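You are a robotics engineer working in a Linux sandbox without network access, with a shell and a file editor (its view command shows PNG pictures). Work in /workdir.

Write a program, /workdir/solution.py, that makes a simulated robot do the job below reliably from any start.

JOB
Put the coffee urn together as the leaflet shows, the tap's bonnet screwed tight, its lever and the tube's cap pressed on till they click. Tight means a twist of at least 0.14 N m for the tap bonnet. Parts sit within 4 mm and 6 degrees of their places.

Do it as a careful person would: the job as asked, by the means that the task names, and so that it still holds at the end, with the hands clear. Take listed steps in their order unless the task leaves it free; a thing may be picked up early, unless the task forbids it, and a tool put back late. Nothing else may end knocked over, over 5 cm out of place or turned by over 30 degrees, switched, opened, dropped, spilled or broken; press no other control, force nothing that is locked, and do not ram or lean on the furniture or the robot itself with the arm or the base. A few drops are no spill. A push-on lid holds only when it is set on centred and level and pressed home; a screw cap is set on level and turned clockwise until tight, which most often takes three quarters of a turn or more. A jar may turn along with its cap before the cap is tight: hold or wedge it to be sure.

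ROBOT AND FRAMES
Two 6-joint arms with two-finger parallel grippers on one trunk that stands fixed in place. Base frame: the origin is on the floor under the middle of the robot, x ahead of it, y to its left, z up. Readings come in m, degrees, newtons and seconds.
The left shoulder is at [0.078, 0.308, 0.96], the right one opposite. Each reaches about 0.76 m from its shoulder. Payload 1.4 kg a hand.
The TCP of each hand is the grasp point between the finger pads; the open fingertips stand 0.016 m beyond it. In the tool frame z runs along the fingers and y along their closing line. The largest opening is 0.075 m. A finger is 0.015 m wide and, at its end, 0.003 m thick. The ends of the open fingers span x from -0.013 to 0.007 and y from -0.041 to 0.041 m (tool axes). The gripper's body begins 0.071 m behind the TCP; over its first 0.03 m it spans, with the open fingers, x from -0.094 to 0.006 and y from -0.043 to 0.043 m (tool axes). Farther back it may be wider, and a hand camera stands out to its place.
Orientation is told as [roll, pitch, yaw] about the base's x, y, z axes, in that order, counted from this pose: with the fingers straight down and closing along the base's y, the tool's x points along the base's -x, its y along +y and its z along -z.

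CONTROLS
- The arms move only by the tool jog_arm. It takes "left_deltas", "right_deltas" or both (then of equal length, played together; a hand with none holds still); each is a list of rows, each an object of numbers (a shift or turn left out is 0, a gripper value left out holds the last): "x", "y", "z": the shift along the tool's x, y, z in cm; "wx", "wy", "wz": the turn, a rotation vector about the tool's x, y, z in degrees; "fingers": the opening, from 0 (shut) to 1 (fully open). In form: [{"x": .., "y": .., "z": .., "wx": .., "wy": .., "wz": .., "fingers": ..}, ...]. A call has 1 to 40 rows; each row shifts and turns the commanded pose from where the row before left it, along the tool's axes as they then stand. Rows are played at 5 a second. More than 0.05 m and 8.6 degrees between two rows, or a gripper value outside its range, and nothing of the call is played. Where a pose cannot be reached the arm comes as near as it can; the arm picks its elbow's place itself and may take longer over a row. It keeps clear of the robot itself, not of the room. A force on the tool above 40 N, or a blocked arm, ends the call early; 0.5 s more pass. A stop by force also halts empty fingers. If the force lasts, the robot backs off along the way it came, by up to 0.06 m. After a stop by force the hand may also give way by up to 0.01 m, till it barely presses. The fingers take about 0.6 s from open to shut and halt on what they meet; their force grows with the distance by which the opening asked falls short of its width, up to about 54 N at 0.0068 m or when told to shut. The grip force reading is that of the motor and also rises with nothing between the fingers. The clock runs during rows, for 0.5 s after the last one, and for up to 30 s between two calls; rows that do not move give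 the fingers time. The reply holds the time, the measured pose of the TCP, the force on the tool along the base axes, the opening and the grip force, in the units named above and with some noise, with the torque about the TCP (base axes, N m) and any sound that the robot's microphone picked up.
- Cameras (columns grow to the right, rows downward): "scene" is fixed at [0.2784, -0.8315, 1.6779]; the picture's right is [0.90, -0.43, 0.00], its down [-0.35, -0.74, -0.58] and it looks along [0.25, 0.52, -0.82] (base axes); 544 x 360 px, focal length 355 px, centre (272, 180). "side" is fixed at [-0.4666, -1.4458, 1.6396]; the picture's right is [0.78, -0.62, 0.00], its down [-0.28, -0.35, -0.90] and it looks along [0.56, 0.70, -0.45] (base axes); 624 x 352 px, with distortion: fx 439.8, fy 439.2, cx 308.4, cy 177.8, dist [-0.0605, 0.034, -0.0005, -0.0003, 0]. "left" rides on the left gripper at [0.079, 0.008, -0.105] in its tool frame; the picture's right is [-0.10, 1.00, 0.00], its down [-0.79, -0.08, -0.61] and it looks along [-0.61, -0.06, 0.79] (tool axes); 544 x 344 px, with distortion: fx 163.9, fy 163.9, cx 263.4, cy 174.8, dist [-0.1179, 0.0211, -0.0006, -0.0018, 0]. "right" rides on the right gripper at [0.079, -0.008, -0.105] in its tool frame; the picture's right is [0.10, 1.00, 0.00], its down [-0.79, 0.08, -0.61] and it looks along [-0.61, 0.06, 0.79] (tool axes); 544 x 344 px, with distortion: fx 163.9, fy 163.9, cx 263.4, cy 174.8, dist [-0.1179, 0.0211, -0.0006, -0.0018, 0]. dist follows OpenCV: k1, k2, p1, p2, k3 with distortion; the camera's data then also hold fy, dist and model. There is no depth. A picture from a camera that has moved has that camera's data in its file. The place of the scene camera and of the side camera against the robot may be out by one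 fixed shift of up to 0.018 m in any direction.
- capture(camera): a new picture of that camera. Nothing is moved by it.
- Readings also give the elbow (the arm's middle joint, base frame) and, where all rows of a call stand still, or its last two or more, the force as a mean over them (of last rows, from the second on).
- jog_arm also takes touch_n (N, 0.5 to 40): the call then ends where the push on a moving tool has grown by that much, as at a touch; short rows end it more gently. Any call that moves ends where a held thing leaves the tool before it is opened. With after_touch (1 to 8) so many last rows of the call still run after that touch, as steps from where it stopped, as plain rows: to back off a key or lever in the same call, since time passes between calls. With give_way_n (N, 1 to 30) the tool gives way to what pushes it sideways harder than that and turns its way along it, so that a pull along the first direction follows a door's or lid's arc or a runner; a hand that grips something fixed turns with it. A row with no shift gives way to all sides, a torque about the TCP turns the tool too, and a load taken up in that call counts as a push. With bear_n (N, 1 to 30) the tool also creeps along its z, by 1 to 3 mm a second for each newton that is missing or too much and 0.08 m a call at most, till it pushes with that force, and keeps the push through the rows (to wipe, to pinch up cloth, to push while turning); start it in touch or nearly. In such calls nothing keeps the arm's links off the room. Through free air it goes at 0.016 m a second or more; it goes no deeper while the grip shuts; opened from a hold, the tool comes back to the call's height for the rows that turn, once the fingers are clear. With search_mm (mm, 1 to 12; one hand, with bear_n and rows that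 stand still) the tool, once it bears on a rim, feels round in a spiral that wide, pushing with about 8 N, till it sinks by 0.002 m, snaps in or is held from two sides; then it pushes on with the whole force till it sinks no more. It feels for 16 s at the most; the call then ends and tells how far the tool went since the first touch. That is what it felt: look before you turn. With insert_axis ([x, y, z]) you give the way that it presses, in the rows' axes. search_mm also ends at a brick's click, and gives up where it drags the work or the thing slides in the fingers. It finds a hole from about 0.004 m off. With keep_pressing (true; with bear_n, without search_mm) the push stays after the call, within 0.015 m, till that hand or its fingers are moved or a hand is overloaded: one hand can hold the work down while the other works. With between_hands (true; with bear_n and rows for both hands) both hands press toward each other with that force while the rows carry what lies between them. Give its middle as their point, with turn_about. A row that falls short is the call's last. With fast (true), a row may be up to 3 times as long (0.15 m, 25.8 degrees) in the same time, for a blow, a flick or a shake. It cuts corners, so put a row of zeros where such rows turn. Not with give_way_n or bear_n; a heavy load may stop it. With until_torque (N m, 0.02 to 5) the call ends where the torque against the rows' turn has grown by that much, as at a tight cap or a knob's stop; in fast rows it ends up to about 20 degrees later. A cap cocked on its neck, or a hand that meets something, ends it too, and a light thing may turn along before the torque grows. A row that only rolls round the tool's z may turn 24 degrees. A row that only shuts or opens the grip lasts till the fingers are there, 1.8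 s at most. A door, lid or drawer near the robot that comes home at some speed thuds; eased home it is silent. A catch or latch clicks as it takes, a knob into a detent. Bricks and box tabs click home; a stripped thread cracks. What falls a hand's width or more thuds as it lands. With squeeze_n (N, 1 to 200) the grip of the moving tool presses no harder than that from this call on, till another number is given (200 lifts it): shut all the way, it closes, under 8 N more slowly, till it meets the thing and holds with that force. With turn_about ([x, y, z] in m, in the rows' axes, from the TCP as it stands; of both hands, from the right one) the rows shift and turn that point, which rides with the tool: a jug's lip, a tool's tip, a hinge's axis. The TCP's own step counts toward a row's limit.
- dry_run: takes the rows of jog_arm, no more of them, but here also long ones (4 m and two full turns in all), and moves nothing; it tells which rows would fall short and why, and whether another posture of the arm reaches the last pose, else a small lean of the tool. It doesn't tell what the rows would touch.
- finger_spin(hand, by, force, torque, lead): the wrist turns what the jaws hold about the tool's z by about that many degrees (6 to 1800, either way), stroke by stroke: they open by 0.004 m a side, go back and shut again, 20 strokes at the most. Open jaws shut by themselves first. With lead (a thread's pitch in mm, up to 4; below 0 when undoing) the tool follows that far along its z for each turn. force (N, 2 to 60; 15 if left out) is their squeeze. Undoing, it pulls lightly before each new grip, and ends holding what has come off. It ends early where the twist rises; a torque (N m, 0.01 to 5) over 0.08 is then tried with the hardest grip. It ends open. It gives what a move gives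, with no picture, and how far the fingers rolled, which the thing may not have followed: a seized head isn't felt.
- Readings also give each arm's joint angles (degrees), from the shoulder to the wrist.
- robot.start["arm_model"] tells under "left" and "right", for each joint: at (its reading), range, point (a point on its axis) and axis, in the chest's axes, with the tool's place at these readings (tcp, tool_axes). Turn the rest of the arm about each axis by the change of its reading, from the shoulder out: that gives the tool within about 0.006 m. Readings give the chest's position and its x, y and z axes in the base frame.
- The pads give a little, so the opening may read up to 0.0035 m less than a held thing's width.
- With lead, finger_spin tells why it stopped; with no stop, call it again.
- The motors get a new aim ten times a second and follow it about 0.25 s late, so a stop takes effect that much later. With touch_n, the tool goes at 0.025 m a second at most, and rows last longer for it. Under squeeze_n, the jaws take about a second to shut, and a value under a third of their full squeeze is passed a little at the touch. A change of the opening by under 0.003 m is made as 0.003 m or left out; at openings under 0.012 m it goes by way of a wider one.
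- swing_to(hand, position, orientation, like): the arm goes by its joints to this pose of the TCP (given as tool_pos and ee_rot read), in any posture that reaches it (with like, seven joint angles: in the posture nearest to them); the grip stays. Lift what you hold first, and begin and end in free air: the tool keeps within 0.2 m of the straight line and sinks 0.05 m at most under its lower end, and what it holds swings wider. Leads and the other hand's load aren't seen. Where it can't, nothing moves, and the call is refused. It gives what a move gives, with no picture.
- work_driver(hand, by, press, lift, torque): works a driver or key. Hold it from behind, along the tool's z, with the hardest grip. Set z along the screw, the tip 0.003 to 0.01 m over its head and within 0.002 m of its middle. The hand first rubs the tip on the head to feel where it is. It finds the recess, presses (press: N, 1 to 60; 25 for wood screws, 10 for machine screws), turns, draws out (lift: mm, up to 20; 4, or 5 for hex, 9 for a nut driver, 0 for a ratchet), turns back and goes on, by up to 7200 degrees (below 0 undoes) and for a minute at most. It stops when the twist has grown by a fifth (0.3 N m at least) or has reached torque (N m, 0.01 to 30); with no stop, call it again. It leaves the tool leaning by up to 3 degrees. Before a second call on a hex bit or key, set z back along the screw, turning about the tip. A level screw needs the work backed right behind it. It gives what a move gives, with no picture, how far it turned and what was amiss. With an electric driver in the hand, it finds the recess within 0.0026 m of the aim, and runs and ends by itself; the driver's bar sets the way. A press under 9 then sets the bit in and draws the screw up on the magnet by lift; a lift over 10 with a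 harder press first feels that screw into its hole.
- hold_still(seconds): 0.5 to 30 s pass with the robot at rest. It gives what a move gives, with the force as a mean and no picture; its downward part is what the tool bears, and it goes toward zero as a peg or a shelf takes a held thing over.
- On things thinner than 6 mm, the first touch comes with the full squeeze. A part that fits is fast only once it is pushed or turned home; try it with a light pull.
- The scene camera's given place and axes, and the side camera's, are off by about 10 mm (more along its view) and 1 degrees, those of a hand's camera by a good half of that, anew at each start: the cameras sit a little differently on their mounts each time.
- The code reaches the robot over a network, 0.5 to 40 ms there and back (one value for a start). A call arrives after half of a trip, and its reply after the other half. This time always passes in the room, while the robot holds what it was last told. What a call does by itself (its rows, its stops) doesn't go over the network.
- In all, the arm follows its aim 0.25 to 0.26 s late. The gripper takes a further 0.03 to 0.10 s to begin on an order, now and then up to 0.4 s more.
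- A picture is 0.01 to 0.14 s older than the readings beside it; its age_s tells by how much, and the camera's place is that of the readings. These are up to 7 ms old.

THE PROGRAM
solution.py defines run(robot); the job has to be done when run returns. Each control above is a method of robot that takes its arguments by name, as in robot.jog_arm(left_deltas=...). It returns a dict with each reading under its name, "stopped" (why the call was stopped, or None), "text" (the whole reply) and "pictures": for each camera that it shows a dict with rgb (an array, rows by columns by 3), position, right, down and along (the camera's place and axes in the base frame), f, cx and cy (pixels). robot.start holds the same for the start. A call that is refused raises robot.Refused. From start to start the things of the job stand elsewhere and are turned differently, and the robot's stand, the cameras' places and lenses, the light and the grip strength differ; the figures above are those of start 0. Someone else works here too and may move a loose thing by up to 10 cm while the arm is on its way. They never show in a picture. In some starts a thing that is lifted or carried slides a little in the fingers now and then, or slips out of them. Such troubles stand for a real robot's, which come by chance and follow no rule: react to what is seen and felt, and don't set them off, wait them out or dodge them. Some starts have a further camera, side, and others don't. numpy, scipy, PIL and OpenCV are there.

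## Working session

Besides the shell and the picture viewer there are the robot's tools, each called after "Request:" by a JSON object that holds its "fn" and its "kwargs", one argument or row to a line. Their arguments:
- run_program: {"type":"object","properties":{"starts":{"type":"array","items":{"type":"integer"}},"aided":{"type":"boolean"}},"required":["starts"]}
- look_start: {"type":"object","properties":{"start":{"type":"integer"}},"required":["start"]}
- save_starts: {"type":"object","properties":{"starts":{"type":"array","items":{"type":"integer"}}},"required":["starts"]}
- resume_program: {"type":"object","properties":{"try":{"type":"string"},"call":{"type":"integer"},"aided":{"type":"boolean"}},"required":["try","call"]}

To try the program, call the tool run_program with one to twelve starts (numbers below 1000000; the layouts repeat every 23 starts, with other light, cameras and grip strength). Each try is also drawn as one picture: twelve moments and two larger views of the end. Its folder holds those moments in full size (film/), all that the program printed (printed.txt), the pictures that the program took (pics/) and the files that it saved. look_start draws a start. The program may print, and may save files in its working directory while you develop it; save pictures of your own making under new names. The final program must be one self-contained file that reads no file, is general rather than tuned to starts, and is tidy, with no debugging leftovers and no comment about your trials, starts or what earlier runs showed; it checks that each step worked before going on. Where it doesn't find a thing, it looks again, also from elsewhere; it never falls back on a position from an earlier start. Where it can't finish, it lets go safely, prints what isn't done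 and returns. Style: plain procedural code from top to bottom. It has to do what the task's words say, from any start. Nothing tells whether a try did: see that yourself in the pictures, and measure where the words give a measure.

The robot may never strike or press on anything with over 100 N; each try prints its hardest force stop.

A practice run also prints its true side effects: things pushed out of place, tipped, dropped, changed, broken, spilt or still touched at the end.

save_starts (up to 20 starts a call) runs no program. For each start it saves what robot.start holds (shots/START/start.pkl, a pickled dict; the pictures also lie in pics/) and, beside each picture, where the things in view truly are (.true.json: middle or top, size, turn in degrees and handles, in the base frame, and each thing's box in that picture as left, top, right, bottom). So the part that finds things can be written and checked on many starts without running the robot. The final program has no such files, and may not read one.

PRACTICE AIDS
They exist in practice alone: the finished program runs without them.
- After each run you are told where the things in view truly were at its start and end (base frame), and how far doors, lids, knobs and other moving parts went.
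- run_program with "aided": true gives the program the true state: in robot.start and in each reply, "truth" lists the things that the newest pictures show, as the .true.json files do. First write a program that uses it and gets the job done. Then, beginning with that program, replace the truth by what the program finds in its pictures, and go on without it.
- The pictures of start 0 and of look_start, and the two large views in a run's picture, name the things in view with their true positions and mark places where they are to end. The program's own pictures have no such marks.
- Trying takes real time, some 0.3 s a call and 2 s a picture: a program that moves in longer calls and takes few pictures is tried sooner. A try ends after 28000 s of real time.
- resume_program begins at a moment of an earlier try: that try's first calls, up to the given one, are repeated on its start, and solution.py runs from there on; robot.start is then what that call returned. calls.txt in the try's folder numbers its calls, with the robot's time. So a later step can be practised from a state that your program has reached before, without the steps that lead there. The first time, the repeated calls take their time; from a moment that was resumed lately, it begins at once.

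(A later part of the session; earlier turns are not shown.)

```bash
cd /workdir; cat > tab.py <<'E'
import json,glob,pickle,numpy as np
for s in range(40):
    T={}
    for f in glob.glob(f'shots/{s}/pics/*.true.json'):
        for t in json.load(open(f))['things']: T[t['name']]=t
    d=pickle.load(open(f'shots/{s}/start.pkl','rb'))
    print('==',s,list(d['pictures']),d['chest position'],d['left_tool_pos'],d['right_tool_pos'], d['pictures']['scene']['position'])
    for n,t in sorted(T.items()): print('   %-16s'%n,t['centre'],t['size'],t['yaw'],t['foot_top_z'],{k:v for k,v in t.items() if k not in('name','centre','size','yaw','foot_top_z','box','tilt')})
E
python3 tab.py | head -330
```

```text
== 0 ['scene', 'right', 'left', 'side'] [0.0001, 0.0, 0.9598] [0.29, 0.417, 1.0052] [0.2227, -0.4991, 1.0069] [ 0.2784 -0.8315  1.6779]
   coffee basket    [0.667, -0.376, 0.775] [0.14, 0.138, 0.07] 168.0 [0.74, 0.81] {}
   coffee urn       [0.675, -0.125, 0.87] [0.266, 0.277, 0.26] -89.0 [0.74, 1.0] {}
   pump stem        [0.463, -0.062, 0.835] [0.055, 0.055, 0.19] 10.0 [0.74, 0.93] {}
   sight tube       [0.478, 0.054, 0.831] [0.012, 0.012, 0.175] -96.0 [0.744, 0.919] {}
   spreader plate   [0.523, -0.587, 0.748] [0.144, 0.144, 0.016] 16.0 [0.74, 0.756] {}
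   tap bonnet       [0.574, 0.159, 0.749] [0.043, 0.043, 0.018] -34.0 [0.74, 0.758] {}
   tap lever        [0.484, 0.111, 0.788] [0.022, 0.021, 0.052] -96.0 [0.762, 0.814] {}
   tap parts board  [0.486, 0.138, 0.756] [0.22, 0.05, 0.032] -96.0 [0.74, 0.772] {}
   tap plunger      [0.495, 0.223, 0.789] [0.021, 0.021, 0.054] -96.0 [0.762, 0.816] {}
   tap spring       [0.489, 0.168, 0.77] [0.017, 0.016, 0.016] -96.0 [0.762, 0.778] {}
   tube cap         [0.462, -0.271, 0.752] [0.03, 0.03, 0.025] -2.0 [0.74, 0.765] {}
   urn lid          [0.764, 0.185, 0.764] [0.188, 0.188, 0.048] -28.0 [0.74, 0.788] {}
== 1 ['scene', 'right', 'left', 'side'] [0.0001, 0.0001, 0.9599] [0.2818, 0.4323, 1.0057] [0.2795, -0.1817, 1.0085] [ 0.0847 -0.734   2.0631]
   coffee basket    [0.686, -0.365, 0.775] [0.14, 0.138, 0.07] -1.0 [0.74, 0.81] {}
   coffee urn       [0.681, 0.04, 0.87] [0.266, 0.277, 0.26] 173.0 [0.74, 1.0] {}
   pump stem        [0.603, -0.175, 0.835] [0.055, 0.055, 0.19] 36.0 [0.74, 0.93] {}
   sight tube       [0.467, 0.199, 0.831] [0.012, 0.012, 0.175] -70.0 [0.744, 0.919] {}
   spreader plate   [0.494, -0.385, 0.748] [0.144, 0.144, 0.016] 46.0 [0.74, 0.756] {}
   tap bonnet       [0.427, -0.027, 0.749] [0.043, 0.043, 0.018] -24.0 [0.74, 0.758] {}
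   tap lever        [0.448, 0.253, 0.788] [0.022, 0.021, 0.052] -70.0 [0.762, 0.814] {}
   tap parts board  [0.439, 0.279, 0.756] [0.22, 0.05, 0.032] -70.0 [0.74, 0.772] {}
   tap plunger      [0.41, 0.359, 0.789] [0.021, 0.021, 0.054] -70.0 [0.762, 0.816] {}
   tap spring       [0.428, 0.307, 0.77] [0.017, 0.016, 0.016] -70.0 [0.762, 0.778] {}
   tube cap         [0.368, -0.243, 0.752] [0.03, 0.03, 0.025] -64.0 [0.74, 0.765] {}
   urn lid          [0.653, 0.388, 0.764] [0.188, 0.188, 0.048] -162.0 [0.74, 0.788] {}
== 2 ['scene', 'right', 'left', 'side'] [-0.0, -0.0001, 0.96] [0.2514, 0.4728, 1.0066] [0.268, -0.4492, 1.0057] [0.822  0.5506 1.7644]
   coffee basket    [0.612, -0.175, 0.775] [0.14, 0.138, 0.07] -85.0 [0.74, 0.81] {}
   coffee urn       [0.633, 0.112, 0.87] [0.266, 0.277, 0.26] -84.0 [0.74, 1.0] {}
   pump stem        [0.41, -0.375, 0.835] [0.055, 0.055, 0.19] -125.0 [0.74, 0.93] {}
   sight tube       [0.407, 0.171, 0.831] [0.012, 0.012, 0.175] -99.0 [0.744, 0.919] {}
   spreader plate   [0.56, -0.378, 0.748] [0.144, 0.144, 0.016] -108.0 [0.74, 0.756] {}
   tap bonnet       [0.451, 0.44, 0.749] [0.043, 0.043, 0.018] 171.0 [0.74, 0.758] {}
   tap lever        [0.416, 0.227, 0.788] [0.022, 0.021, 0.052] -99.0 [0.762, 0.814] {}
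   tap parts board  [0.421, 0.255, 0.756] [0.22, 0.05, 0.032] -99.0 [0.74, 0.772] {}
   tap plunger      [0.434, 0.339, 0.789] [0.021, 0.021, 0.054] -99.0 [0.762, 0.816] {}
   tap spring       [0.425, 0.284, 0.77] [0.017, 0.016, 0.016] -99.0 [0.762, 0.778] {}
   tube cap         [0.429, 0.0, 0.752] [0.03, 0.03, 0.025] 105.0 [0.74, 0.765] {}
   urn lid          [0.678, 0.407, 0.764] [0.188, 0.188, 0.048] -78.0 [0.74, 0.788] {}
== 3 ['scene', 'right', 'left', 'side'] [-0.0001, -0.0001, 0.96] [0.2671, 0.0585, 1.0085] [0.3161, -0.2364, 1.0085] [0.855  0.5739 1.6628]
   coffee basket    [0.583, -0.282, 0.775] [0.14, 0.138, 0.07] 83.0 [0.74, 0.81] {}
   coffee urn       [0.634, -0.005, 0.87] [0.266, 0.277, 0.26] -96.0 [0.74, 1.0] {}
   pump stem        [0.343, -0.273, 0.835] [0.055, 0.055, 0.19] 157.0 [0.74, 0.93] {}
   sight tube       [0.39, 0.12, 0.831] [0.012, 0.012, 0.175] -93.0 [0.744, 0.919] {}
   spreader plate   [0.437, -0.515, 0.748] [0.144, 0.144, 0.016] 114.0 [0.74, 0.756] {}
   tap bonnet       [0.363, -0.157, 0.749] [0.043, 0.043, 0.018] 75.0 [0.74, 0.758] {}
   tap lever        [0.393, 0.177, 0.788] [0.022, 0.021, 0.052] -93.0 [0.762, 0.814] {}
   tap parts board  [0.394, 0.205, 0.756] [0.22, 0.05, 0.032] -93.0 [0.74, 0.772] {}
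   tap plunger      [0.399, 0.29, 0.789] [0.021, 0.021, 0.054] -93.0 [0.762, 0.816] {}
   tap spring       [0.396, 0.235, 0.77] [0.017, 0.016, 0.016] -93.0 [0.762, 0.778] {}
   tube cap         [0.481, -0.175, 0.752] [0.03, 0.03, 0.025] -108.0 [0.74, 0.765] {}
   urn lid          [0.729, 0.268, 0.764] [0.188, 0.188, 0.048] -113.0 [0.74, 0.788] {}
== 4 ['scene', 'right', 'left', 'side'] [0.0001, -0.0001, 0.9601] [0.3145, 0.2387, 1.0083] [0.2844, -0.4259, 1.0063] [-0.1095  1.0598  1.6032]
   coffee basket    [0.612, -0.1, 0.775] [0.14, 0.138, 0.07] -98.0 [0.74, 0.81] {}
   coffee urn       [0.637, 0.149, 0.87] [0.266, 0.277, 0.26] 96.0 [0.74, 1.0] {}
   pump stem        [0.427, -0.193, 0.835] [0.055, 0.055, 0.19] -180.0 [0.74, 0.93] {}
   sight tube       [0.411, 0.227, 0.831] [0.012, 0.012, 0.175] -85.0 [0.744, 0.919] {}
   spreader plate   [0.588, -0.328, 0.748] [0.144, 0.144, 0.016] 59.0 [0.74, 0.756] {}
   tap bonnet       [0.425, 0.537, 0.749] [0.043, 0.043, 0.018] -2.0 [0.74, 0.758] {}
   tap lever        [0.406, 0.284, 0.788] [0.022, 0.021, 0.052] -85.0 [0.762, 0.814] {}
   tap parts board  [0.404, 0.312, 0.756] [0.22, 0.05, 0.032] -85.0 [0.74, 0.772] {}
   tap plunger      [0.397, 0.396, 0.789] [0.021, 0.021, 0.054] -85.0 [0.762, 0.816] {}
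   tap spring       [0.401, 0.341, 0.77] [0.017, 0.016, 0.016] -85.0 [0.762, 0.778] {}
   tube cap         [0.475, -0.051, 0.752] [0.03, 0.03, 0.025] 126.0 [0.74, 0.765] {}
   urn lid          [0.604, 0.41, 0.764] [0.188, 0.188, 0.048] -91.0 [0.74, 0.788] {}
== 5 ['scene', 'right', 'left', 'side'] [-0.0001, 0.0001, 0.96] [0.3337, 0.2683, 1.029] [0.2671, -0.0599, 1.0086] [0.0835 0.6276 1.7051]
   coffee basket    [0.597, -0.119, 0.775] [0.14, 0.138, 0.07] 180.0 [0.74, 0.81] {}
   coffee urn       [0.665, 0.141, 0.87] [0.266, 0.277, 0.26] 178.0 [0.74, 1.0] {}
   pump stem        [0.42, 0.14, 0.835] [0.055, 0.055, 0.19] -131.0 [0.74, 0.93] {}
   sight tube       [0.356, 0.246, 0.831] [0.012, 0.012, 0.175] -86.0 [0.744, 0.919] {}
   spreader plate   [0.532, -0.34, 0.748] [0.144, 0.144, 0.016] -81.0 [0.74, 0.756] {}
   tap bonnet       [0.43, 0.251, 0.749] [0.043, 0.043, 0.018] 78.0 [0.74, 0.758] {}
   tap lever        [0.352, 0.303, 0.788] [0.022, 0.021, 0.052] -86.0 [0.762, 0.814] {}
   tap parts board  [0.35, 0.331, 0.756] [0.22, 0.05, 0.032] -86.0 [0.74, 0.772] {}
   tap plunger      [0.343, 0.416, 0.789] [0.021, 0.021, 0.054] -86.0 [0.762, 0.816] {}
   tap spring       [0.347, 0.361, 0.77] [0.017, 0.016, 0.016] -86.0 [0.762, 0.778] {}
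   tube cap         [0.381, 0.0, 0.752] [0.03, 0.03, 0.025] 27.0 [0.74, 0.765] {}
   urn lid          [0.625, 0.467, 0.764] [0.188, 0.188, 0.048] 94.0 [0.74, 0.788] {}
== 6 ['scene', 'right', 'left', 'side'] [-0.0003, -0.0001, 0.9599] [0.2927, 0.4113, 1.0074] [0.274, -0.1908, 1.032] [ 0.3512 -1.1113  1.9282]
   coffee basket    [0.626, -0.325, 0.775] [0.14, 0.138, 0.07] -179.0 [0.74, 0.81] {}
   coffee urn       [0.701, -0.04, 0.87] [0.266, 0.277, 0.26] -166.0 [0.74, 1.0] {}
   pump stem        [0.447, -0.232, 0.835] [0.055, 0.055, 0.19] -171.0 [0.74, 0.93] {}
   sight tube       [0.414, 0.11, 0.831] [0.012, 0.012, 0.175] -99.0 [0.744, 0.919] {}
   spreader plate   [0.467, -0.529, 0.748] [0.144, 0.144, 0.016] 26.0 [0.74, 0.756] {}
   tap bonnet       [0.475, -0.133, 0.749] [0.043, 0.043, 0.018] -70.0 [0.74, 0.758] {}
   tap lever        [0.423, 0.166, 0.788] [0.022, 0.021, 0.052] -99.0 [0.762, 0.814] {}
   tap parts board  [0.427, 0.194, 0.756] [0.22, 0.05, 0.032] -99.0 [0.74, 0.772] {}
   tap plunger      [0.44, 0.278, 0.789] [0.021, 0.021, 0.054] -99.0 [0.762, 0.816] {}
   tap spring       [0.432, 0.223, 0.77] [0.017, 0.016, 0.016] -99.0 [0.762, 0.778] {}
   tube cap         [0.418, -0.043, 0.752] [0.03, 0.03, 0.025] 118.0 [0.74, 0.765] {}
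   urn lid          [0.666, 0.293, 0.764] [0.188, 0.188, 0.048] -86.0 [0.74, 0.788] {}
== 7 ['scene', 'right', 'left', 'side'] [0.0, -0.0, 0.96] [0.2604, 0.459, 1.0051] [0.2615, -0.4642, 1.0067] [ 0.286  -0.7195  1.6731]
   coffee basket    [0.701, -0.264, 0.775] [0.14, 0.138, 0.07] 140.0 [0.74, 0.81] {}
   coffee urn       [0.607, 0.006, 0.87] [0.266, 0.277, 0.26] -87.0 [0.74, 1.0] {}
   pump stem        [0.516, -0.211, 0.835] [0.055, 0.055, 0.19] 54.0 [0.74, 0.93] {}
   sight tube       [0.454, 0.271, 0.831] [0.012, 0.012, 0.175] -73.0 [0.744, 0.919] {}
   spreader plate   [0.556, -0.468, 0.748] [0.144, 0.144, 0.016] 170.0 [0.74, 0.756] {}
   tap bonnet       [0.534, 0.202, 0.749] [0.043, 0.043, 0.018] 54.0 [0.74, 0.758] {}
   tap lever        [0.438, 0.326, 0.788] [0.022, 0.021, 0.052] -73.0 [0.762, 0.814] {}
   tap parts board  [0.43, 0.352, 0.756] [0.22, 0.05, 0.032] -73.0 [0.74, 0.772] {}
   tap plunger      [0.405, 0.434, 0.789] [0.021, 0.021, 0.054] -73.0 [0.762, 0.816] {}
   tap spring       [0.421, 0.381, 0.77] [0.017, 0.016, 0.016] -73.0 [0.762, 0.778] {}
   tube cap         [0.399, 0.066, 0.752] [0.03, 0.03, 0.025] -163.0 [0.74, 0.765] {}
   urn lid          [0.63, 0.411, 0.764] [0.188, 0.188, 0.048] -125.0 [0.74, 0.788] {}
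== 8 ['scene', 'right', 'left', 'side'] [0.0, 0.0001, 0.9599] [0.2951, 0.1577, 1.0083] [0.2756, -0.4381, 1.0076] [-0.1033  0.6635  2.0574]
   coffee basket    [0.655, -0.182, 0.775] [0.14, 0.138, 0.07] 114.0 [0.74, 0.81] {}
   coffee urn       [0.627, 0.124, 0.87] [0.266, 0.277, 0.26] -177.0 [0.74, 1.0] {}
   pump stem        [0.487, -0.181, 0.835] [0.055, 0.055, 0.19] 147.0 [0.74, 0.93] {}
   sight tube       [0.341, 0.18, 0.831] [0.012, 0.012, 0.175] -96.0 [0.744, 0.919] {}
   spreader plate   [0.461, -0.361, 0.748] [0.144, 0.144, 0.016] 154.0 [0.74, 0.756] {}
   tap bonnet       [0.43, 0.358, 0.749] [0.043, 0.043, 0.018] 92.0 [0.74, 0.758] {}
   tap lever        [0.348, 0.237, 0.788] [0.022, 0.021, 0.052] -96.0 [0.762, 0.814] {}
   tap parts board  [0.351, 0.265, 0.756] [0.22, 0.05, 0.032] -96.0 [0.74, 0.772] {}
   tap plunger      [0.36, 0.349, 0.789] [0.021, 0.021, 0.054] -96.0 [0.762, 0.816] {}
   tap spring       [0.354, 0.295, 0.77] [0.017, 0.016, 0.016] -96.0 [0.762, 0.778] {}
   tube cap         [0.404, 0.088, 0.752] [0.03, 0.03, 0.025] -82.0 [0.74, 0.765] {}
   urn lid          [0.606, 0.44, 0.764] [0.188, 0.188, 0.048] 52.0 [0.74, 0.788] {}
== 9 ['scene', 'right', 'left', 'side'] [-0.0002, -0.0001, 0.9599] [0.2893, 0.4164, 1.006] [0.3126, -0.2414, 1.0085] [-0.0018 -0.5371  1.7557]
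   coffee basket    [0.648, -0.383, 0.775] [0.14, 0.138, 0.07] -74.0 [0.74, 0.81] {}
   coffee urn       [0.644, -0.012, 0.87] [0.266, 0.277, 0.26] -15.0 [0.74, 1.0] {}
   pump stem        [0.336, -0.242, 0.835] [0.055, 0.055, 0.19] 37.0 [0.74, 0.93] {}
   sight tube       [0.395, 0.21, 0.831] [0.012, 0.012, 0.175] -110.0 [0.744, 0.919] {}
   spreader plate   [0.414, -0.503, 0.748] [0.144, 0.144, 0.016] -67.0 [0.74, 0.756] {}
   tap bonnet       [0.431, -0.114, 0.749] [0.043, 0.043, 0.018] 150.0 [0.74, 0.758] {}
   tap lever        [0.414, 0.263, 0.788] [0.022, 0.021, 0.052] -110.0 [0.762, 0.814] {}
   tap parts board  [0.424, 0.29, 0.756] [0.22, 0.05, 0.032] -110.0 [0.74, 0.772] {}
   tap plunger      [0.453, 0.37, 0.789] [0.021, 0.021, 0.054] -110.0 [0.762, 0.816] {}
   tap spring       [0.434, 0.318, 0.77] [0.017, 0.016, 0.016] -110.0 [0.762, 0.778] {}
   tube cap         [0.49, -0.232, 0.752] [0.03, 0.03, 0.025] 117.0 [0.74, 0.765] {}
   urn lid          [0.712, 0.324, 0.764] [0.188, 0.188, 0.048] -103.0 [0.74, 0.788] {}
== 10 ['scene', 'right', 'left', 'side'] [-0.0, 0.0001, 0.9599] [0.2867, 0.4208, 1.0062] [0.2261, -0.4965, 1.0067] [0.3928 0.5394 1.7078]
   coffee basket    [0.571, -0.327, 0.775] [0.14, 0.138, 0.07] 2.0 [0.74, 0.81] {}
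   coffee urn       [0.662, -0.1, 0.87] [0.266, 0.277, 0.26] -94.0 [0.74, 1.0] {}
   pump stem        [0.394, -0.271, 0.835] [0.055, 0.055, 0.19] 127.0 [0.74, 0.93] {}
   sight tube       [0.462, 0.022, 0.831] [0.012, 0.012, 0.175] -90.0 [0.744, 0.919] {}
   spreader plate   [0.496, -0.535, 0.748] [0.144, 0.144, 0.016] 176.0 [0.74, 0.756] {}
   tap bonnet       [0.492, 0.301, 0.749] [0.043, 0.043, 0.018] -42.0 [0.74, 0.758] {}
   tap lever        [0.462, 0.079, 0.788] [0.022, 0.021, 0.052] -90.0 [0.762, 0.814] {}
   tap parts board  [0.462, 0.107, 0.756] [0.22, 0.05, 0.032] -90.0 [0.74, 0.772] {}
   tap plunger      [0.461, 0.192, 0.789] [0.021, 0.021, 0.054] -90.0 [0.762, 0.816] {}
   tap spring       [0.461, 0.137, 0.77] [0.017, 0.016, 0.016] -90.0 [0.762, 0.778] {}
   tube cap         [0.41, -0.129, 0.752] [0.03, 0.03, 0.025] -64.0 [0.74, 0.765] {}
   urn lid          [0.723, 0.232, 0.764] [0.188, 0.188, 0.048] -112.0 [0.74, 0.788] {}
== 11 ['scene', 'right', 'left', 'side'] [0.0, -0.0001, 0.96] [0.3082, 0.3009, 1.0079] [0.3306, -0.3407, 1.0075] [ 0.7363 -0.7831  1.784 ]
   coffee basket    [0.676, -0.358, 0.775] [0.14, 0.138, 0.07] -76.0 [0.74, 0.81] {}
   coffee urn       [0.664, -0.117, 0.87] [0.266, 0.277, 0.26] -91.0 [0.74, 1.0] {}
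   pump stem        [0.433, -0.268, 0.835] [0.055, 0.055, 0.19] 22.0 [0.74, 0.93] {}
   sight tube       [0.505, 0.145, 0.831] [0.012, 0.012, 0.175] -55.0 [0.744, 0.919] {}
   spreader plate   [0.53, -0.596, 0.748] [0.144, 0.144, 0.016] -168.0 [0.74, 0.756] {}
   tap bonnet       [0.457, -0.077, 0.749] [0.043, 0.043, 0.018] -73.0 [0.74, 0.758] {}
   tap lever        [0.473, 0.191, 0.788] [0.022, 0.021, 0.052] -55.0 [0.762, 0.814] {}
   tap parts board  [0.456, 0.214, 0.756] [0.22, 0.05, 0.032] -55.0 [0.74, 0.772] {}
   tap plunger      [0.408, 0.284, 0.789] [0.021, 0.021, 0.054] -55.0 [0.762, 0.816] {}
   tap spring       [0.439, 0.239, 0.77] [0.017, 0.016, 0.016] -55.0 [0.762, 0.778] {}
   tube cap         [0.525, -0.451, 0.752] [0.03, 0.03, 0.025] 10.0 [0.74, 0.765] {}
   urn lid          [0.782, 0.186, 0.764] [0.188, 0.188, 0.048] 118.0 [0.74, 0.788] {}
== 12 ['scene', 'right', 'left', 'side'] [0.0001, 0.0001, 0.96] [0.233, 0.4967, 1.0084] [0.2596, -0.086, 1.0085] [ 0.3543 -0.5343  1.8155]
   coffee basket    [0.694, -0.201, 0.775] [0.14, 0.138, 0.07] -100.0 [0.74, 0.81] {}
   coffee urn       [0.709, 0.136, 0.87] [0.266, 0.277, 0.26] -48.0 [0.74, 1.0] {}
   pump stem        [0.481, -0.019, 0.835] [0.055, 0.055, 0.19] -73.0 [0.74, 0.93] {}
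   sight tube       [0.468, 0.171, 0.831] [0.012, 0.012, 0.175] -82.0 [0.744, 0.919] {}
   spreader plate   [0.516, -0.3, 0.748] [0.144, 0.144, 0.016] -161.0 [0.74, 0.756] {}
   tap bonnet       [0.484, 0.498, 0.749] [0.043, 0.043, 0.018] 107.0 [0.74, 0.758] {}
< truncated lines 164-168 >
...[0.463, -0.148, 0.752] [0.03, 0.03, 0.025] -161.0 [0.74, 0.765] {}
   urn lid          [0.715, 0.538, 0.764] [0.188, 0.188, 0.048] -178.0 [0.74, 0.788] {}
== 13 ['scene', 'right', 'left', 'side'] [0.0001, -0.0001, 0.9599] [0.0856, 0.5559, 1.0309] [0.3989, -0.299, 0.8845] [-0.7827  0.6065  1.6121]
   coffee basket    [0.51, 0.196, 0.775] [0.14, 0.138, 0.07] 129.0 [0.74, 0.81] {}
   coffee urn       [0.56, 0.549, 0.87] [0.266, 0.277, 0.26] 145.0 [0.74, 1.0] {}
   pump stem        [0.368, 0.362, 0.835] [0.055, 0.055, 0.19] 57.0 [0.74, 0.93] {}
   sight tube       [0.183, 0.433, 0.831] [0.012, 0.012, 0.175] -51.0 [0.744, 0.919] {}
   spreader plate   [0.684, 0.025, 0.748] [0.144, 0.144, 0.016] 2.0 [0.74, 0.756] {}
   tap bonnet       [0.185, 0.558, 0.749] [0.043, 0.043, 0.018] -162.0 [0.74, 0.758] {}
   tap lever        [0.147, 0.477, 0.788] [0.022, 0.021, 0.052] -51.0 [0.762, 0.814] {}
   tap parts board  [0.129, 0.499, 0.756] [0.22, 0.05, 0.032] -51.0 [0.74, 0.772] {}
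   tap plunger      [0.076, 0.565, 0.789] [0.021, 0.021, 0.054] -51.0 [0.762, 0.816] {}
   tap spring       [0.11, 0.522, 0.77] [0.017, 0.016, 0.016] -51.0 [0.762, 0.778] {}
   tube cap         [0.259, 0.484, 0.752] [0.03, 0.03, 0.025] -171.0 [0.74, 0.765] {}
   urn lid          [0.344, 0.779, 0.764] [0.188, 0.188, 0.048] 51.0 [0.74, 0.788] {}
== 14 ['scene', 'right', 'left', 'side'] [0.0001, 0.0002, 0.9601] [0.2498, 0.4751, 1.0077] [0.2694, -0.4467, 1.0037] [0.2585 0.6904 1.7097]
   coffee basket    [0.676, -0.229, 0.775] [0.14, 0.138, 0.07] -71.0 [0.74, 0.81] {}
   coffee urn       [0.745, 0.12, 0.87] [0.266, 0.277, 0.26] 10.0 [0.74, 1.0] {}
   pump stem        [0.477, -0.176, 0.835] [0.055, 0.055, 0.19] -147.0 [0.74, 0.93] {}
   sight tube       [0.483, 0.21, 0.831] [0.012, 0.012, 0.175] -90.0 [0.744, 0.919] {}
   spreader plate   [0.452, -0.347, 0.748] [0.144, 0.144, 0.016] -86.0 [0.74, 0.756] {}
   tap bonnet       [0.451, 0.107, 0.749] [0.043, 0.043, 0.018] 116.0 [0.74, 0.758] {}
   tap lever        [0.483, 0.267, 0.788] [0.022, 0.021, 0.052] -90.0 [0.762, 0.814] {}
   tap parts board  [0.482, 0.295, 0.756] [0.22, 0.05, 0.032] -90.0 [0.74, 0.772] {}
   tap plunger      [0.482, 0.38, 0.789] [0.021, 0.021, 0.054] -90.0 [0.762, 0.816] {}
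   tap spring       [0.482, 0.325, 0.77] [0.017, 0.016, 0.016] -90.0 [0.762, 0.778] {}
   tube cap         [0.421, 0.032, 0.752] [0.03, 0.03, 0.025] -72.0 [0.74, 0.765] {}
   urn lid          [0.738, 0.436, 0.764] [0.188, 0.188, 0.048] -30.0 [0.74, 0.788] {}
== 15 ['scene', 'right', 'left', 'side'] [0.0001, 0.0002, 0.9598] [0.2891, 0.4158, 1.0068] [0.3187, -0.2326, 1.0084] [ 0.4055 -0.9332  1.4694]
   coffee basket    [0.693, -0.329, 0.775] [0.14, 0.138, 0.07] 67.0 [0.74, 0.81] {}
   coffee urn       [0.702, -0.042, 0.87] [0.266, 0.277, 0.26] 92.0 [0.74, 1.0] {}
   pump stem        [0.475, -0.316, 0.835] [0.055, 0.055, 0.19] 147.0 [0.74, 0.93] {}
   sight tube       [0.537, 0.161, 0.831] [0.012, 0.012, 0.175] -59.0 [0.744, 0.919] {}
   spreader plate   [0.55, -0.522, 0.748] [0.144, 0.144, 0.016] 93.0 [0.74, 0.756] {}
   tap bonnet       [0.491, -0.118, 0.749] [0.043, 0.043, 0.018] 111.0 [0.74, 0.758] {}
   tap lever        [0.508, 0.21, 0.788] [0.022, 0.021, 0.052] -59.0 [0.762, 0.814] {}
   tap parts board  [0.493, 0.234, 0.756] [0.22, 0.05, 0.032] -59.0 [0.74, 0.772] {}
   tap plunger      [0.45, 0.307, 0.789] [0.021, 0.021, 0.054] -59.0 [0.762, 0.816] {}
   tap spring       [0.478, 0.26, 0.77] [0.017, 0.016, 0.016] -59.0 [0.762, 0.778] {}
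   tube cap         [0.5, -0.04, 0.752] [0.03, 0.03, 0.025] -57.0 [0.74, 0.765] {}
   urn lid          [0.749, 0.234, 0.764] [0.188, 0.188, 0.048] 107.0 [0.74, 0.788] {}
== 16 ['scene', 'right', 'left', 'side'] [0.0001, 0.0001, 0.9598] [0.2983, 0.3995, 1.0065] [0.3083, -0.2461, 1.0073] [-0.1623 -1.118   1.7363]
   coffee basket    [0.583, -0.345, 0.775] [0.14, 0.138, 0.07] 0.0 [0.74, 0.81] {}
   coffee urn       [0.63, -0.061, 0.87] [0.266, 0.277, 0.26] -88.0 [0.74, 1.0] {}
   pump stem        [0.456, -0.338, 0.835] [0.055, 0.055, 0.19] 176.0 [0.74, 0.93] {}
   sight tube       [0.406, 0.154, 0.831] [0.012, 0.012, 0.175] -98.0 [0.744, 0.919] {}
   spreader plate   [0.473, -0.579, 0.748] [0.144, 0.144, 0.016] 16.0 [0.74, 0.756] {}
   tap bonnet       [0.405, -0.037, 0.749] [0.043, 0.043, 0.018] 164.0 [0.74, 0.758] {}
   tap lever        [0.414, 0.21, 0.788] [0.022, 0.021, 0.052] -98.0 [0.762, 0.814] {}
   tap parts board  [0.418, 0.238, 0.756] [0.22, 0.05, 0.032] -98.0 [0.74, 0.772] {}
   tap plunger      [0.431, 0.322, 0.789] [0.021, 0.021, 0.054] -98.0 [0.762, 0.816] {}
   tap spring       [0.423, 0.268, 0.77] [0.017, 0.016, 0.016] -98.0 [0.762, 0.778] {}
   tube cap         [0.379, -0.206, 0.752] [0.03, 0.03, 0.025] -132.0 [0.74, 0.765] {}
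   urn lid          [0.66, 0.272, 0.764] [0.188, 0.188, 0.048] -104.0 [0.74, 0.788] {}
== 17 ['scene', 'right', 'left', 'side'] [0.0, -0.0001, 0.9602] [0.2874, 0.4217, 1.0068] [0.278, -0.1848, 1.0085] [0.885  0.5967 1.565 ]
   coffee basket    [0.648, -0.327, 0.775] [0.14, 0.138, 0.07] -93.0 [0.74, 0.81] {}
   coffee urn       [0.692, -0.068, 0.87] [0.266, 0.277, 0.26] 72.0 [0.74, 1.0] {}
   pump stem        [0.448, -0.324, 0.835] [0.055, 0.055, 0.19] 116.0 [0.74, 0.93] {}
   sight tube       [0.468, 0.159, 0.831] [0.012, 0.012, 0.175] -90.0 [0.744, 0.919] {}
   spreader plate   [0.51, -0.514, 0.748] [0.144, 0.144, 0.016] -32.0 [0.74, 0.756] {}
   tap bonnet       [0.455, 0.087, 0.749] [0.043, 0.043, 0.018] 92.0 [0.74, 0.758] {}
   tap lever        [0.468, 0.216, 0.788] [0.022, 0.021, 0.052] -90.0 [0.762, 0.814] {}
   tap parts board  [0.468, 0.244, 0.756] [0.22, 0.05, 0.032] -90.0 [0.74, 0.772] {}
   tap plunger      [0.469, 0.329, 0.789] [0.021, 0.021, 0.054] -90.0 [0.762, 0.816] {}
   tap spring       [0.469, 0.274, 0.77] [0.017, 0.016, 0.016] -90.0 [0.762, 0.778] {}
   tube cap         [0.421, -0.095, 0.752] [0.03, 0.03, 0.025] -62.0 [0.74, 0.765] {}
   urn lid          [0.653, 0.224, 0.764] [0.188, 0.188, 0.048] 80.0 [0.74, 0.788] {}
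== 18 ['scene', 'right', 'left', 'side'] [-0.0002, -0.0001, 0.9601] [0.2536, 0.4716, 1.0074] [0.2676, -0.4511, 1.0078] [0.4795 0.7449 1.6688]
   coffee basket    [0.625, -0.209, 0.775] [0.14, 0.138, 0.07] 30.0 [0.74, 0.81] {}
   coffee urn       [0.599, 0.055, 0.87] [0.266, 0.277, 0.26] -97.0 [0.74, 1.0] {}
   pump stem        [0.605, -0.381, 0.835] [0.055, 0.055, 0.19] 54.0 [0.74, 0.93] {}
   sight tube       [0.394, 0.227, 0.831] [0.012, 0.012, 0.175] -92.0 [0.744, 0.919] {}
   spreader plate   [0.429, -0.224, 0.748] [0.144, 0.144, 0.016] 177.0 [0.74, 0.756] {}
   tap bonnet       [0.496, 0.377, 0.749] [0.043, 0.043, 0.018] -167.0 [0.74, 0.758] {}
   tap lever        [0.396, 0.284, 0.788] [0.022, 0.021, 0.052] -92.0 [0.762, 0.814] {}
   tap parts board  [0.397, 0.312, 0.756] [0.22, 0.05, 0.032] -92.0 [0.74, 0.772] {}
   tap plunger      [0.401, 0.397, 0.789] [0.021, 0.021, 0.054] -92.0 [0.762, 0.816] {}
   tap spring       [0.399, 0.342, 0.77] [0.017, 0.016, 0.016] -92.0 [0.762, 0.778] {}
   tube cap         [0.391, -0.045, 0.752] [0.03, 0.03, 0.025] -22.0 [0.74, 0.765] {}
   urn lid          [0.709, 0.364, 0.764] [0.188, 0.188, 0.048] 26.0 [0.74, 0.788] {}
== 19 ['scene', 'right', 'left', 'side'] [-0.0002, -0.0, 0.9601] [0.281, 0.4333, 1.0074] [0.3257, -0.2228, 1.0085] [ 0.6841 -1.2498  1.7071]
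   coffee basket    [0.749, -0.237, 0.775] [0.14, 0.138, 0.07] 179.0 [0.74, 0.81] {}
   coffee urn       [0.765, 0.002, 0.87] [0.266, 0.277, 0.26] -176.0 [0.74, 1.0] {}
   pump stem        [0.521, -0.102, 0.835] [0.055, 0.055, 0.19] 3.0 [0.74, 0.93] {}
   sight tube       [0.453, 0.172, 0.831] [0.012, 0.012, 0.175] -97.0 [0.744, 0.919] {}
   spreader plate   [0.543, -0.531, 0.748] [0.144, 0.144, 0.016] 61.0 [0.74, 0.756] {}
   tap bonnet       [0.489, 0.07, 0.749] [0.043, 0.043, 0.018] -41.0 [0.74, 0.758] {}
   tap lever        [0.461, 0.228, 0.788] [0.022, 0.021, 0.052] -97.0 [0.762, 0.814] {}
   tap parts board  [0.464, 0.256, 0.756] [0.22, 0.05, 0.032] -97.0 [0.74, 0.772] {}
   tap plunger      [0.475, 0.34, 0.789] [0.021, 0.021, 0.054] -97.0 [0.762, 0.816] {}
   tap spring       [0.468, 0.286, 0.77] [0.017, 0.016, 0.016] -97.0 [0.762, 0.778] {}
   tube cap         [0.443, -0.187, 0.752] [0.03, 0.03, 0.025] -153.0 [0.74, 0.765] {}
   urn lid          [0.676, 0.377, 0.764] [0.188, 0.188, 0.048] -72.0 [0.74, 0.788] {}
== 20 ['scene', 'right', 'left', 'side'] [-0.0001, -0.0001, 0.9599] [0.2877, 0.4217, 1.007] [0.2261, -0.4964, 1.0077] [0.4824 0.7027 1.6115]
   coffee basket    [0.624, -0.296, 0.775] [0.14, 0.138, 0.07] 18.0 [0.74, 0.81] {}
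   coffee urn       [0.686, -0.051, 0.87] [0.266, 0.277, 0.26] -2.0 [0.74, 1.0] {}
   pump stem        [0.415, -0.267, 0.835] [0.055, 0.055, 0.19] 164.0 [0.74, 0.93] {}
   sight tube       [0.458, 0.143, 0.831] [0.012, 0.012, 0.175] -69.0 [0.744, 0.919] {}
   spreader plate   [0.561, -0.52, 0.748] [0.144, 0.144, 0.016] -83.0 [0.74, 0.756] {}
   tap bonnet       [0.367, 0.069, 0.749] [0.043, 0.043, 0.018] -84.0 [0.74, 0.758] {}
   tap lever        [0.437, 0.196, 0.788] [0.022, 0.021, 0.052] -69.0 [0.762, 0.814] {}
   tap parts board  [0.427, 0.222, 0.756] [0.22, 0.05, 0.032] -69.0 [0.74, 0.772] {}
   tap plunger      [0.396, 0.301, 0.789] [0.021, 0.021, 0.054] -69.0 [0.762, 0.816] {}
   tap spring       [0.416, 0.25, 0.77] [0.017, 0.016, 0.016] -69.0 [0.762, 0.778] {}
   tube cap         [0.478, -0.204, 0.752] [0.03, 0.03, 0.025] -98.0 [0.74, 0.765] {}
   urn lid          [0.692, 0.301, 0.764] [0.188, 0.188, 0.048] -99.0 [0.74, 0.788] {}
== 21 ['scene', 'right', 'left', 'side'] [-0.0001, -0.0, 0.96] [0.2849, 0.4247, 1.007] [0.2928, -0.1612, 1.0086] [0.8312 0.5332 1.6885]
   coffee basket    [0.604, -0.374, 0.775] [0.14, 0.138, 0.07] -91.0 [0.74, 0.81] {}
   coffee urn       [0.583, -0.102, 0.87] [0.266, 0.277, 0.26] -83.0 [0.74, 1.0] {}
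   pump stem        [0.344, -0.273, 0.835] [0.055, 0.055, 0.19] 27.0 [0.74, 0.93] {}
   sight tube       [0.369, 0.082, 0.831] [0.012, 0.012, 0.175] -89.0 [0.744, 0.919] {}
   spreader plate   [0.429, -0.541, 0.748] [0.144, 0.144, 0.016] -81.0 [0.74, 0.756] {}
   tap bonnet       [0.457, 0.359, 0.749] [0.043, 0.043, 0.018] -88.0 [0.74, 0.758] {}
   tap lever        [0.368, 0.139, 0.788] [0.022, 0.021, 0.052] -89.0 [0.762, 0.814] {}
   tap parts board  [0.367, 0.167, 0.756] [0.22, 0.05, 0.032] -89.0 [0.74, 0.772] {}
   tap plunger      [0.366, 0.252, 0.789] [0.021, 0.021, 0.054] -89.0 [0.762, 0.816] {}
   tap spring       [0.367, 0.197, 0.77] [0.017, 0.016, 0.016] -89.0 [0.762, 0.778] {}
   tube cap         [0.373, -0.11, 0.752] [0.03, 0.03, 0.025] 47.0 [0.74, 0.765] {}
   urn lid          [0.651, 0.167, 0.764] [0.188, 0.188, 0.048] 89.0 [0.74, 0.788] {}
== 22 ['scene', 'right', 'left', 'side'] [-0.0001, 0.0001, 0.9599] [0.2721, 0.0277, 1.0077] [0.2784, -0.3128, 1.0075] [ 0.7814 -0.8196  1.7801]
   coffee basket    [0.597, -0.332, 0.775] [0.14, 0.138, 0.07] 2.0 [0.74, 0.81] {}
   coffee urn       [0.608, -0.077, 0.87] [0.266, 0.277, 0.26] -82.0 [0.74, 1.0] {}
   pump stem        [0.324, -0.366, 0.835] [0.055, 0.055, 0.19] 87.0 [0.74, 0.93] {}
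   sight tube       [0.393, 0.132, 0.831] [0.012, 0.012, 0.175] -102.0 [0.744, 0.919] {}
   spreader plate   [0.465, -0.603, 0.748] [0.144, 0.144, 0.016] 36.0 [0.74, 0.756] {}
   tap bonnet       [0.373, -0.237, 0.749] [0.043, 0.043, 0.018] 171.0 [0.74, 0.758] {}
   tap lever        [0.404, 0.187, 0.788] [0.022, 0.021, 0.052] -102.0 [0.762, 0.814] {}
   tap parts board  [0.41, 0.215, 0.756] [0.22, 0.05, 0.032] -102.0 [0.74, 0.772] {}
   tap plunger      [0.428, 0.298, 0.789] [0.021, 0.021, 0.054] -102.0 [0.762, 0.816] {}
   tap spring       [0.416, 0.244, 0.77] [0.017, 0.016, 0.016] -102.0 [0.762, 0.778] {}
   tube cap         [0.479, -0.316, 0.752] [0.03, 0.03, 0.025] 73.0 [0.74, 0.765] {}
   urn lid          [0.798, 0.216, 0.764] [0.188, 0.188, 0.048] -21.0 [0.74, 0.788] {}
== 23 ['scene', 'right', 'left', 'side'] [0.0, -0.0001, 0.9601] [0.2896, 0.4167, 1.0049] [0.3245, -0.224, 1.0075] [-0.0393 -0.7307  1.5735]
   coffee basket    [0.666, -0.376, 0.775] [0.14, 0.138, 0.07] 168.0 [0.74, 0.81] {}
   coffee urn       [0.675, -0.125, 0.87] [0.266, 0.277, 0.26] -89.0 [0.74, 1.0] {}
   pump stem        [0.463, -0.062, 0.835] [0.055, 0.055, 0.19] 10.0 [0.74, 0.93] {}
   sight tube       [0.478, 0.054, 0.831] [0.012, 0.012, 0.175] -96.0 [0.744, 0.919] {}
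   spreader plate   [0.523, -0.587, 0.748] [0.144, 0.144, 0.016] 16.0 [0.74, 0.756] {}
   tap bonnet       [0.574, 0.159, 0.749] [0.043, 0.043, 0.018] -34.0 [0.74, 0.758] {}
   tap lever        [0.484, 0.11, 0.788] [0.022, 0.021, 0.052] -96.0 [0.762, 0.814] {}
   tap parts board  [0.486, 0.138, 0.756] [0.22, 0.05, 0.032] -96.0 [0.74, 0.772] {}
   tap plunger      [0.495, 0.223, 0.789] [0.021, 0.021, 0.054] -96.0 [0.762, 0.816] {}
   tap spring       [0.489, 0.168, 0.77] [0.017, 0.016, 0.016] -96.0 [0.762, 0.778] {}
   tube cap         [0.462, -0.271, 0.752] [0.03, 0.03, 0.025] -2.0 [0.74, 0.765] {}
   urn lid          [0.764, 0.185, 0.764] [0.188, 0.188, 0.048] -28.0 [0.74, 0.788] {}
== 24 ['scene', 'right', 'left', 'side'] [-0.0001, -0.0, 0.9599] [0.2814, 0.4321, 1.0052] [0.3229, -0.2258, 1.0086] [ 0.4241 -1.2665  2.2236]
   coffee basket    [0.686, -0.365, 0.775] [0.14, 0.138, 0.07] -1.0 [0.74, 0.81] {}
   coffee urn       [0.681, 0.04, 0.87] [0.266, 0.277, 0.26] 173.0 [0.74, 1.0] {}
   pump stem        [0.603, -0.175, 0.835] [0.055, 0.055, 0.19] 36.0 [0.74, 0.93] {}
   sight tube       [0.467, 0.199, 0.831] [0.012, 0.012, 0.175] -70.0 [0.744, 0.919] {}
   spreader plate   [0.494, -0.385, 0.748] [0.144, 0.144, 0.016] 46.0 [0.74, 0.756] {}
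   tap bonnet       [0.427, -0.027, 0.749] [0.043, 0.043, 0.018] -24.0 [0.74, 0.758] {}
   tap lever        [0.448, 0.253, 0.788] [0.022, 0.021, 0.052] -70.0 [0.762, 0.814] {}
   tap parts board  [0.439, 0.279, 0.756] [0.22, 0.05, 0.032] -70.0 [0.74, 0.772] {}
   tap plunger      [0.41, 0.359, 0.789] [0.021, 0.021, 0.054] -70.0 [0.762, 0.816] {}
   tap spring       [0.428, 0.307, 0.77] [0.017, 0.016, 0.016] -70.0 [0.762, 0.778] {}
   tube cap         [0.368, -0.243, 0.752] [0.03, 0.03, 0.025] -64.0 [0.74, 0.765] {}
   urn lid          [0.653, 0.388, 0.764] [0.188, 0.188, 0.048] -162.0 [0.74, 0.788] {}
== 25 ['scene', 'right', 'left', 'side'] [0.0001, -0.0001, 0.96] [0.2521, 0.4746, 1.0068] [0.2684, -0.4497, 1.0058] [0.7554 0.7082 1.6588]
   coffee basket    [0.612, -0.175, 0.775] [0.14, 0.138, 0.07] -85.0 [0.74, 0.81] {}
   coffee urn       [0.633, 0.112, 0.87] [0.266, 0.277, 0.26] -84.0 [0.74, 1.0] {}
   pump stem        [0.41, -0.375, 0.835] [0.055, 0.055, 0.19] -125.0 [0.74, 0.93] {}
   sight tube       [0.407, 0.171, 0.831] [0.012, 0.012, 0.175] -99.0 [0.744, 0.919] {}Traceback (most recent call last):
  File "/workdir/tab.py", line 8, in <module>
    for n,t in sorted(T.items()): print('   %-16s'%n,t['centre'],t['size'],t['yaw'],t['foot_top_z'],{k:v for k,v in t.items() if k not in('name','centre','size','yaw','foot_top_z','box','tilt')})
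                                  ~~~~~^^^^^^^^^^^^^^^^^^^^^^^^^^^^^^^^^^^^^^^^^^^^^^^^^^^^^^^^^^^^^^^^^^^^^^^^^^^^^^^^^^^^^^^^^^^^^^^^^^^^^^^^^^^^^^^^^^^^^^^^^^^^^^^^^^^^^^^^^^^^^^^^^^^^^^^^^^^^
BrokenPipeError: [Errno 32] Broken pipe
```

```bash
cd /workdir; python3 -c "
from PIL import Image
ims=[Image.open(f'shots/{s}/pics/000_scene.png') for s in range(24)]
for k in range(2):
    W=Image.new('RGB',(544*3,360*4))
    for i in range(12): W.paste(ims[k*12+i],((i%3)*544,(i//3)*360))
    W.save(f'pics/m{k}.png')
im=Image.open('shots/0/pics/000_scene.png').crop((340,60,510,270)); im.resize((170*6,210*6),Image.BICUBIC).save('pics/leaf.png')
"
```

```text
(no output)
```

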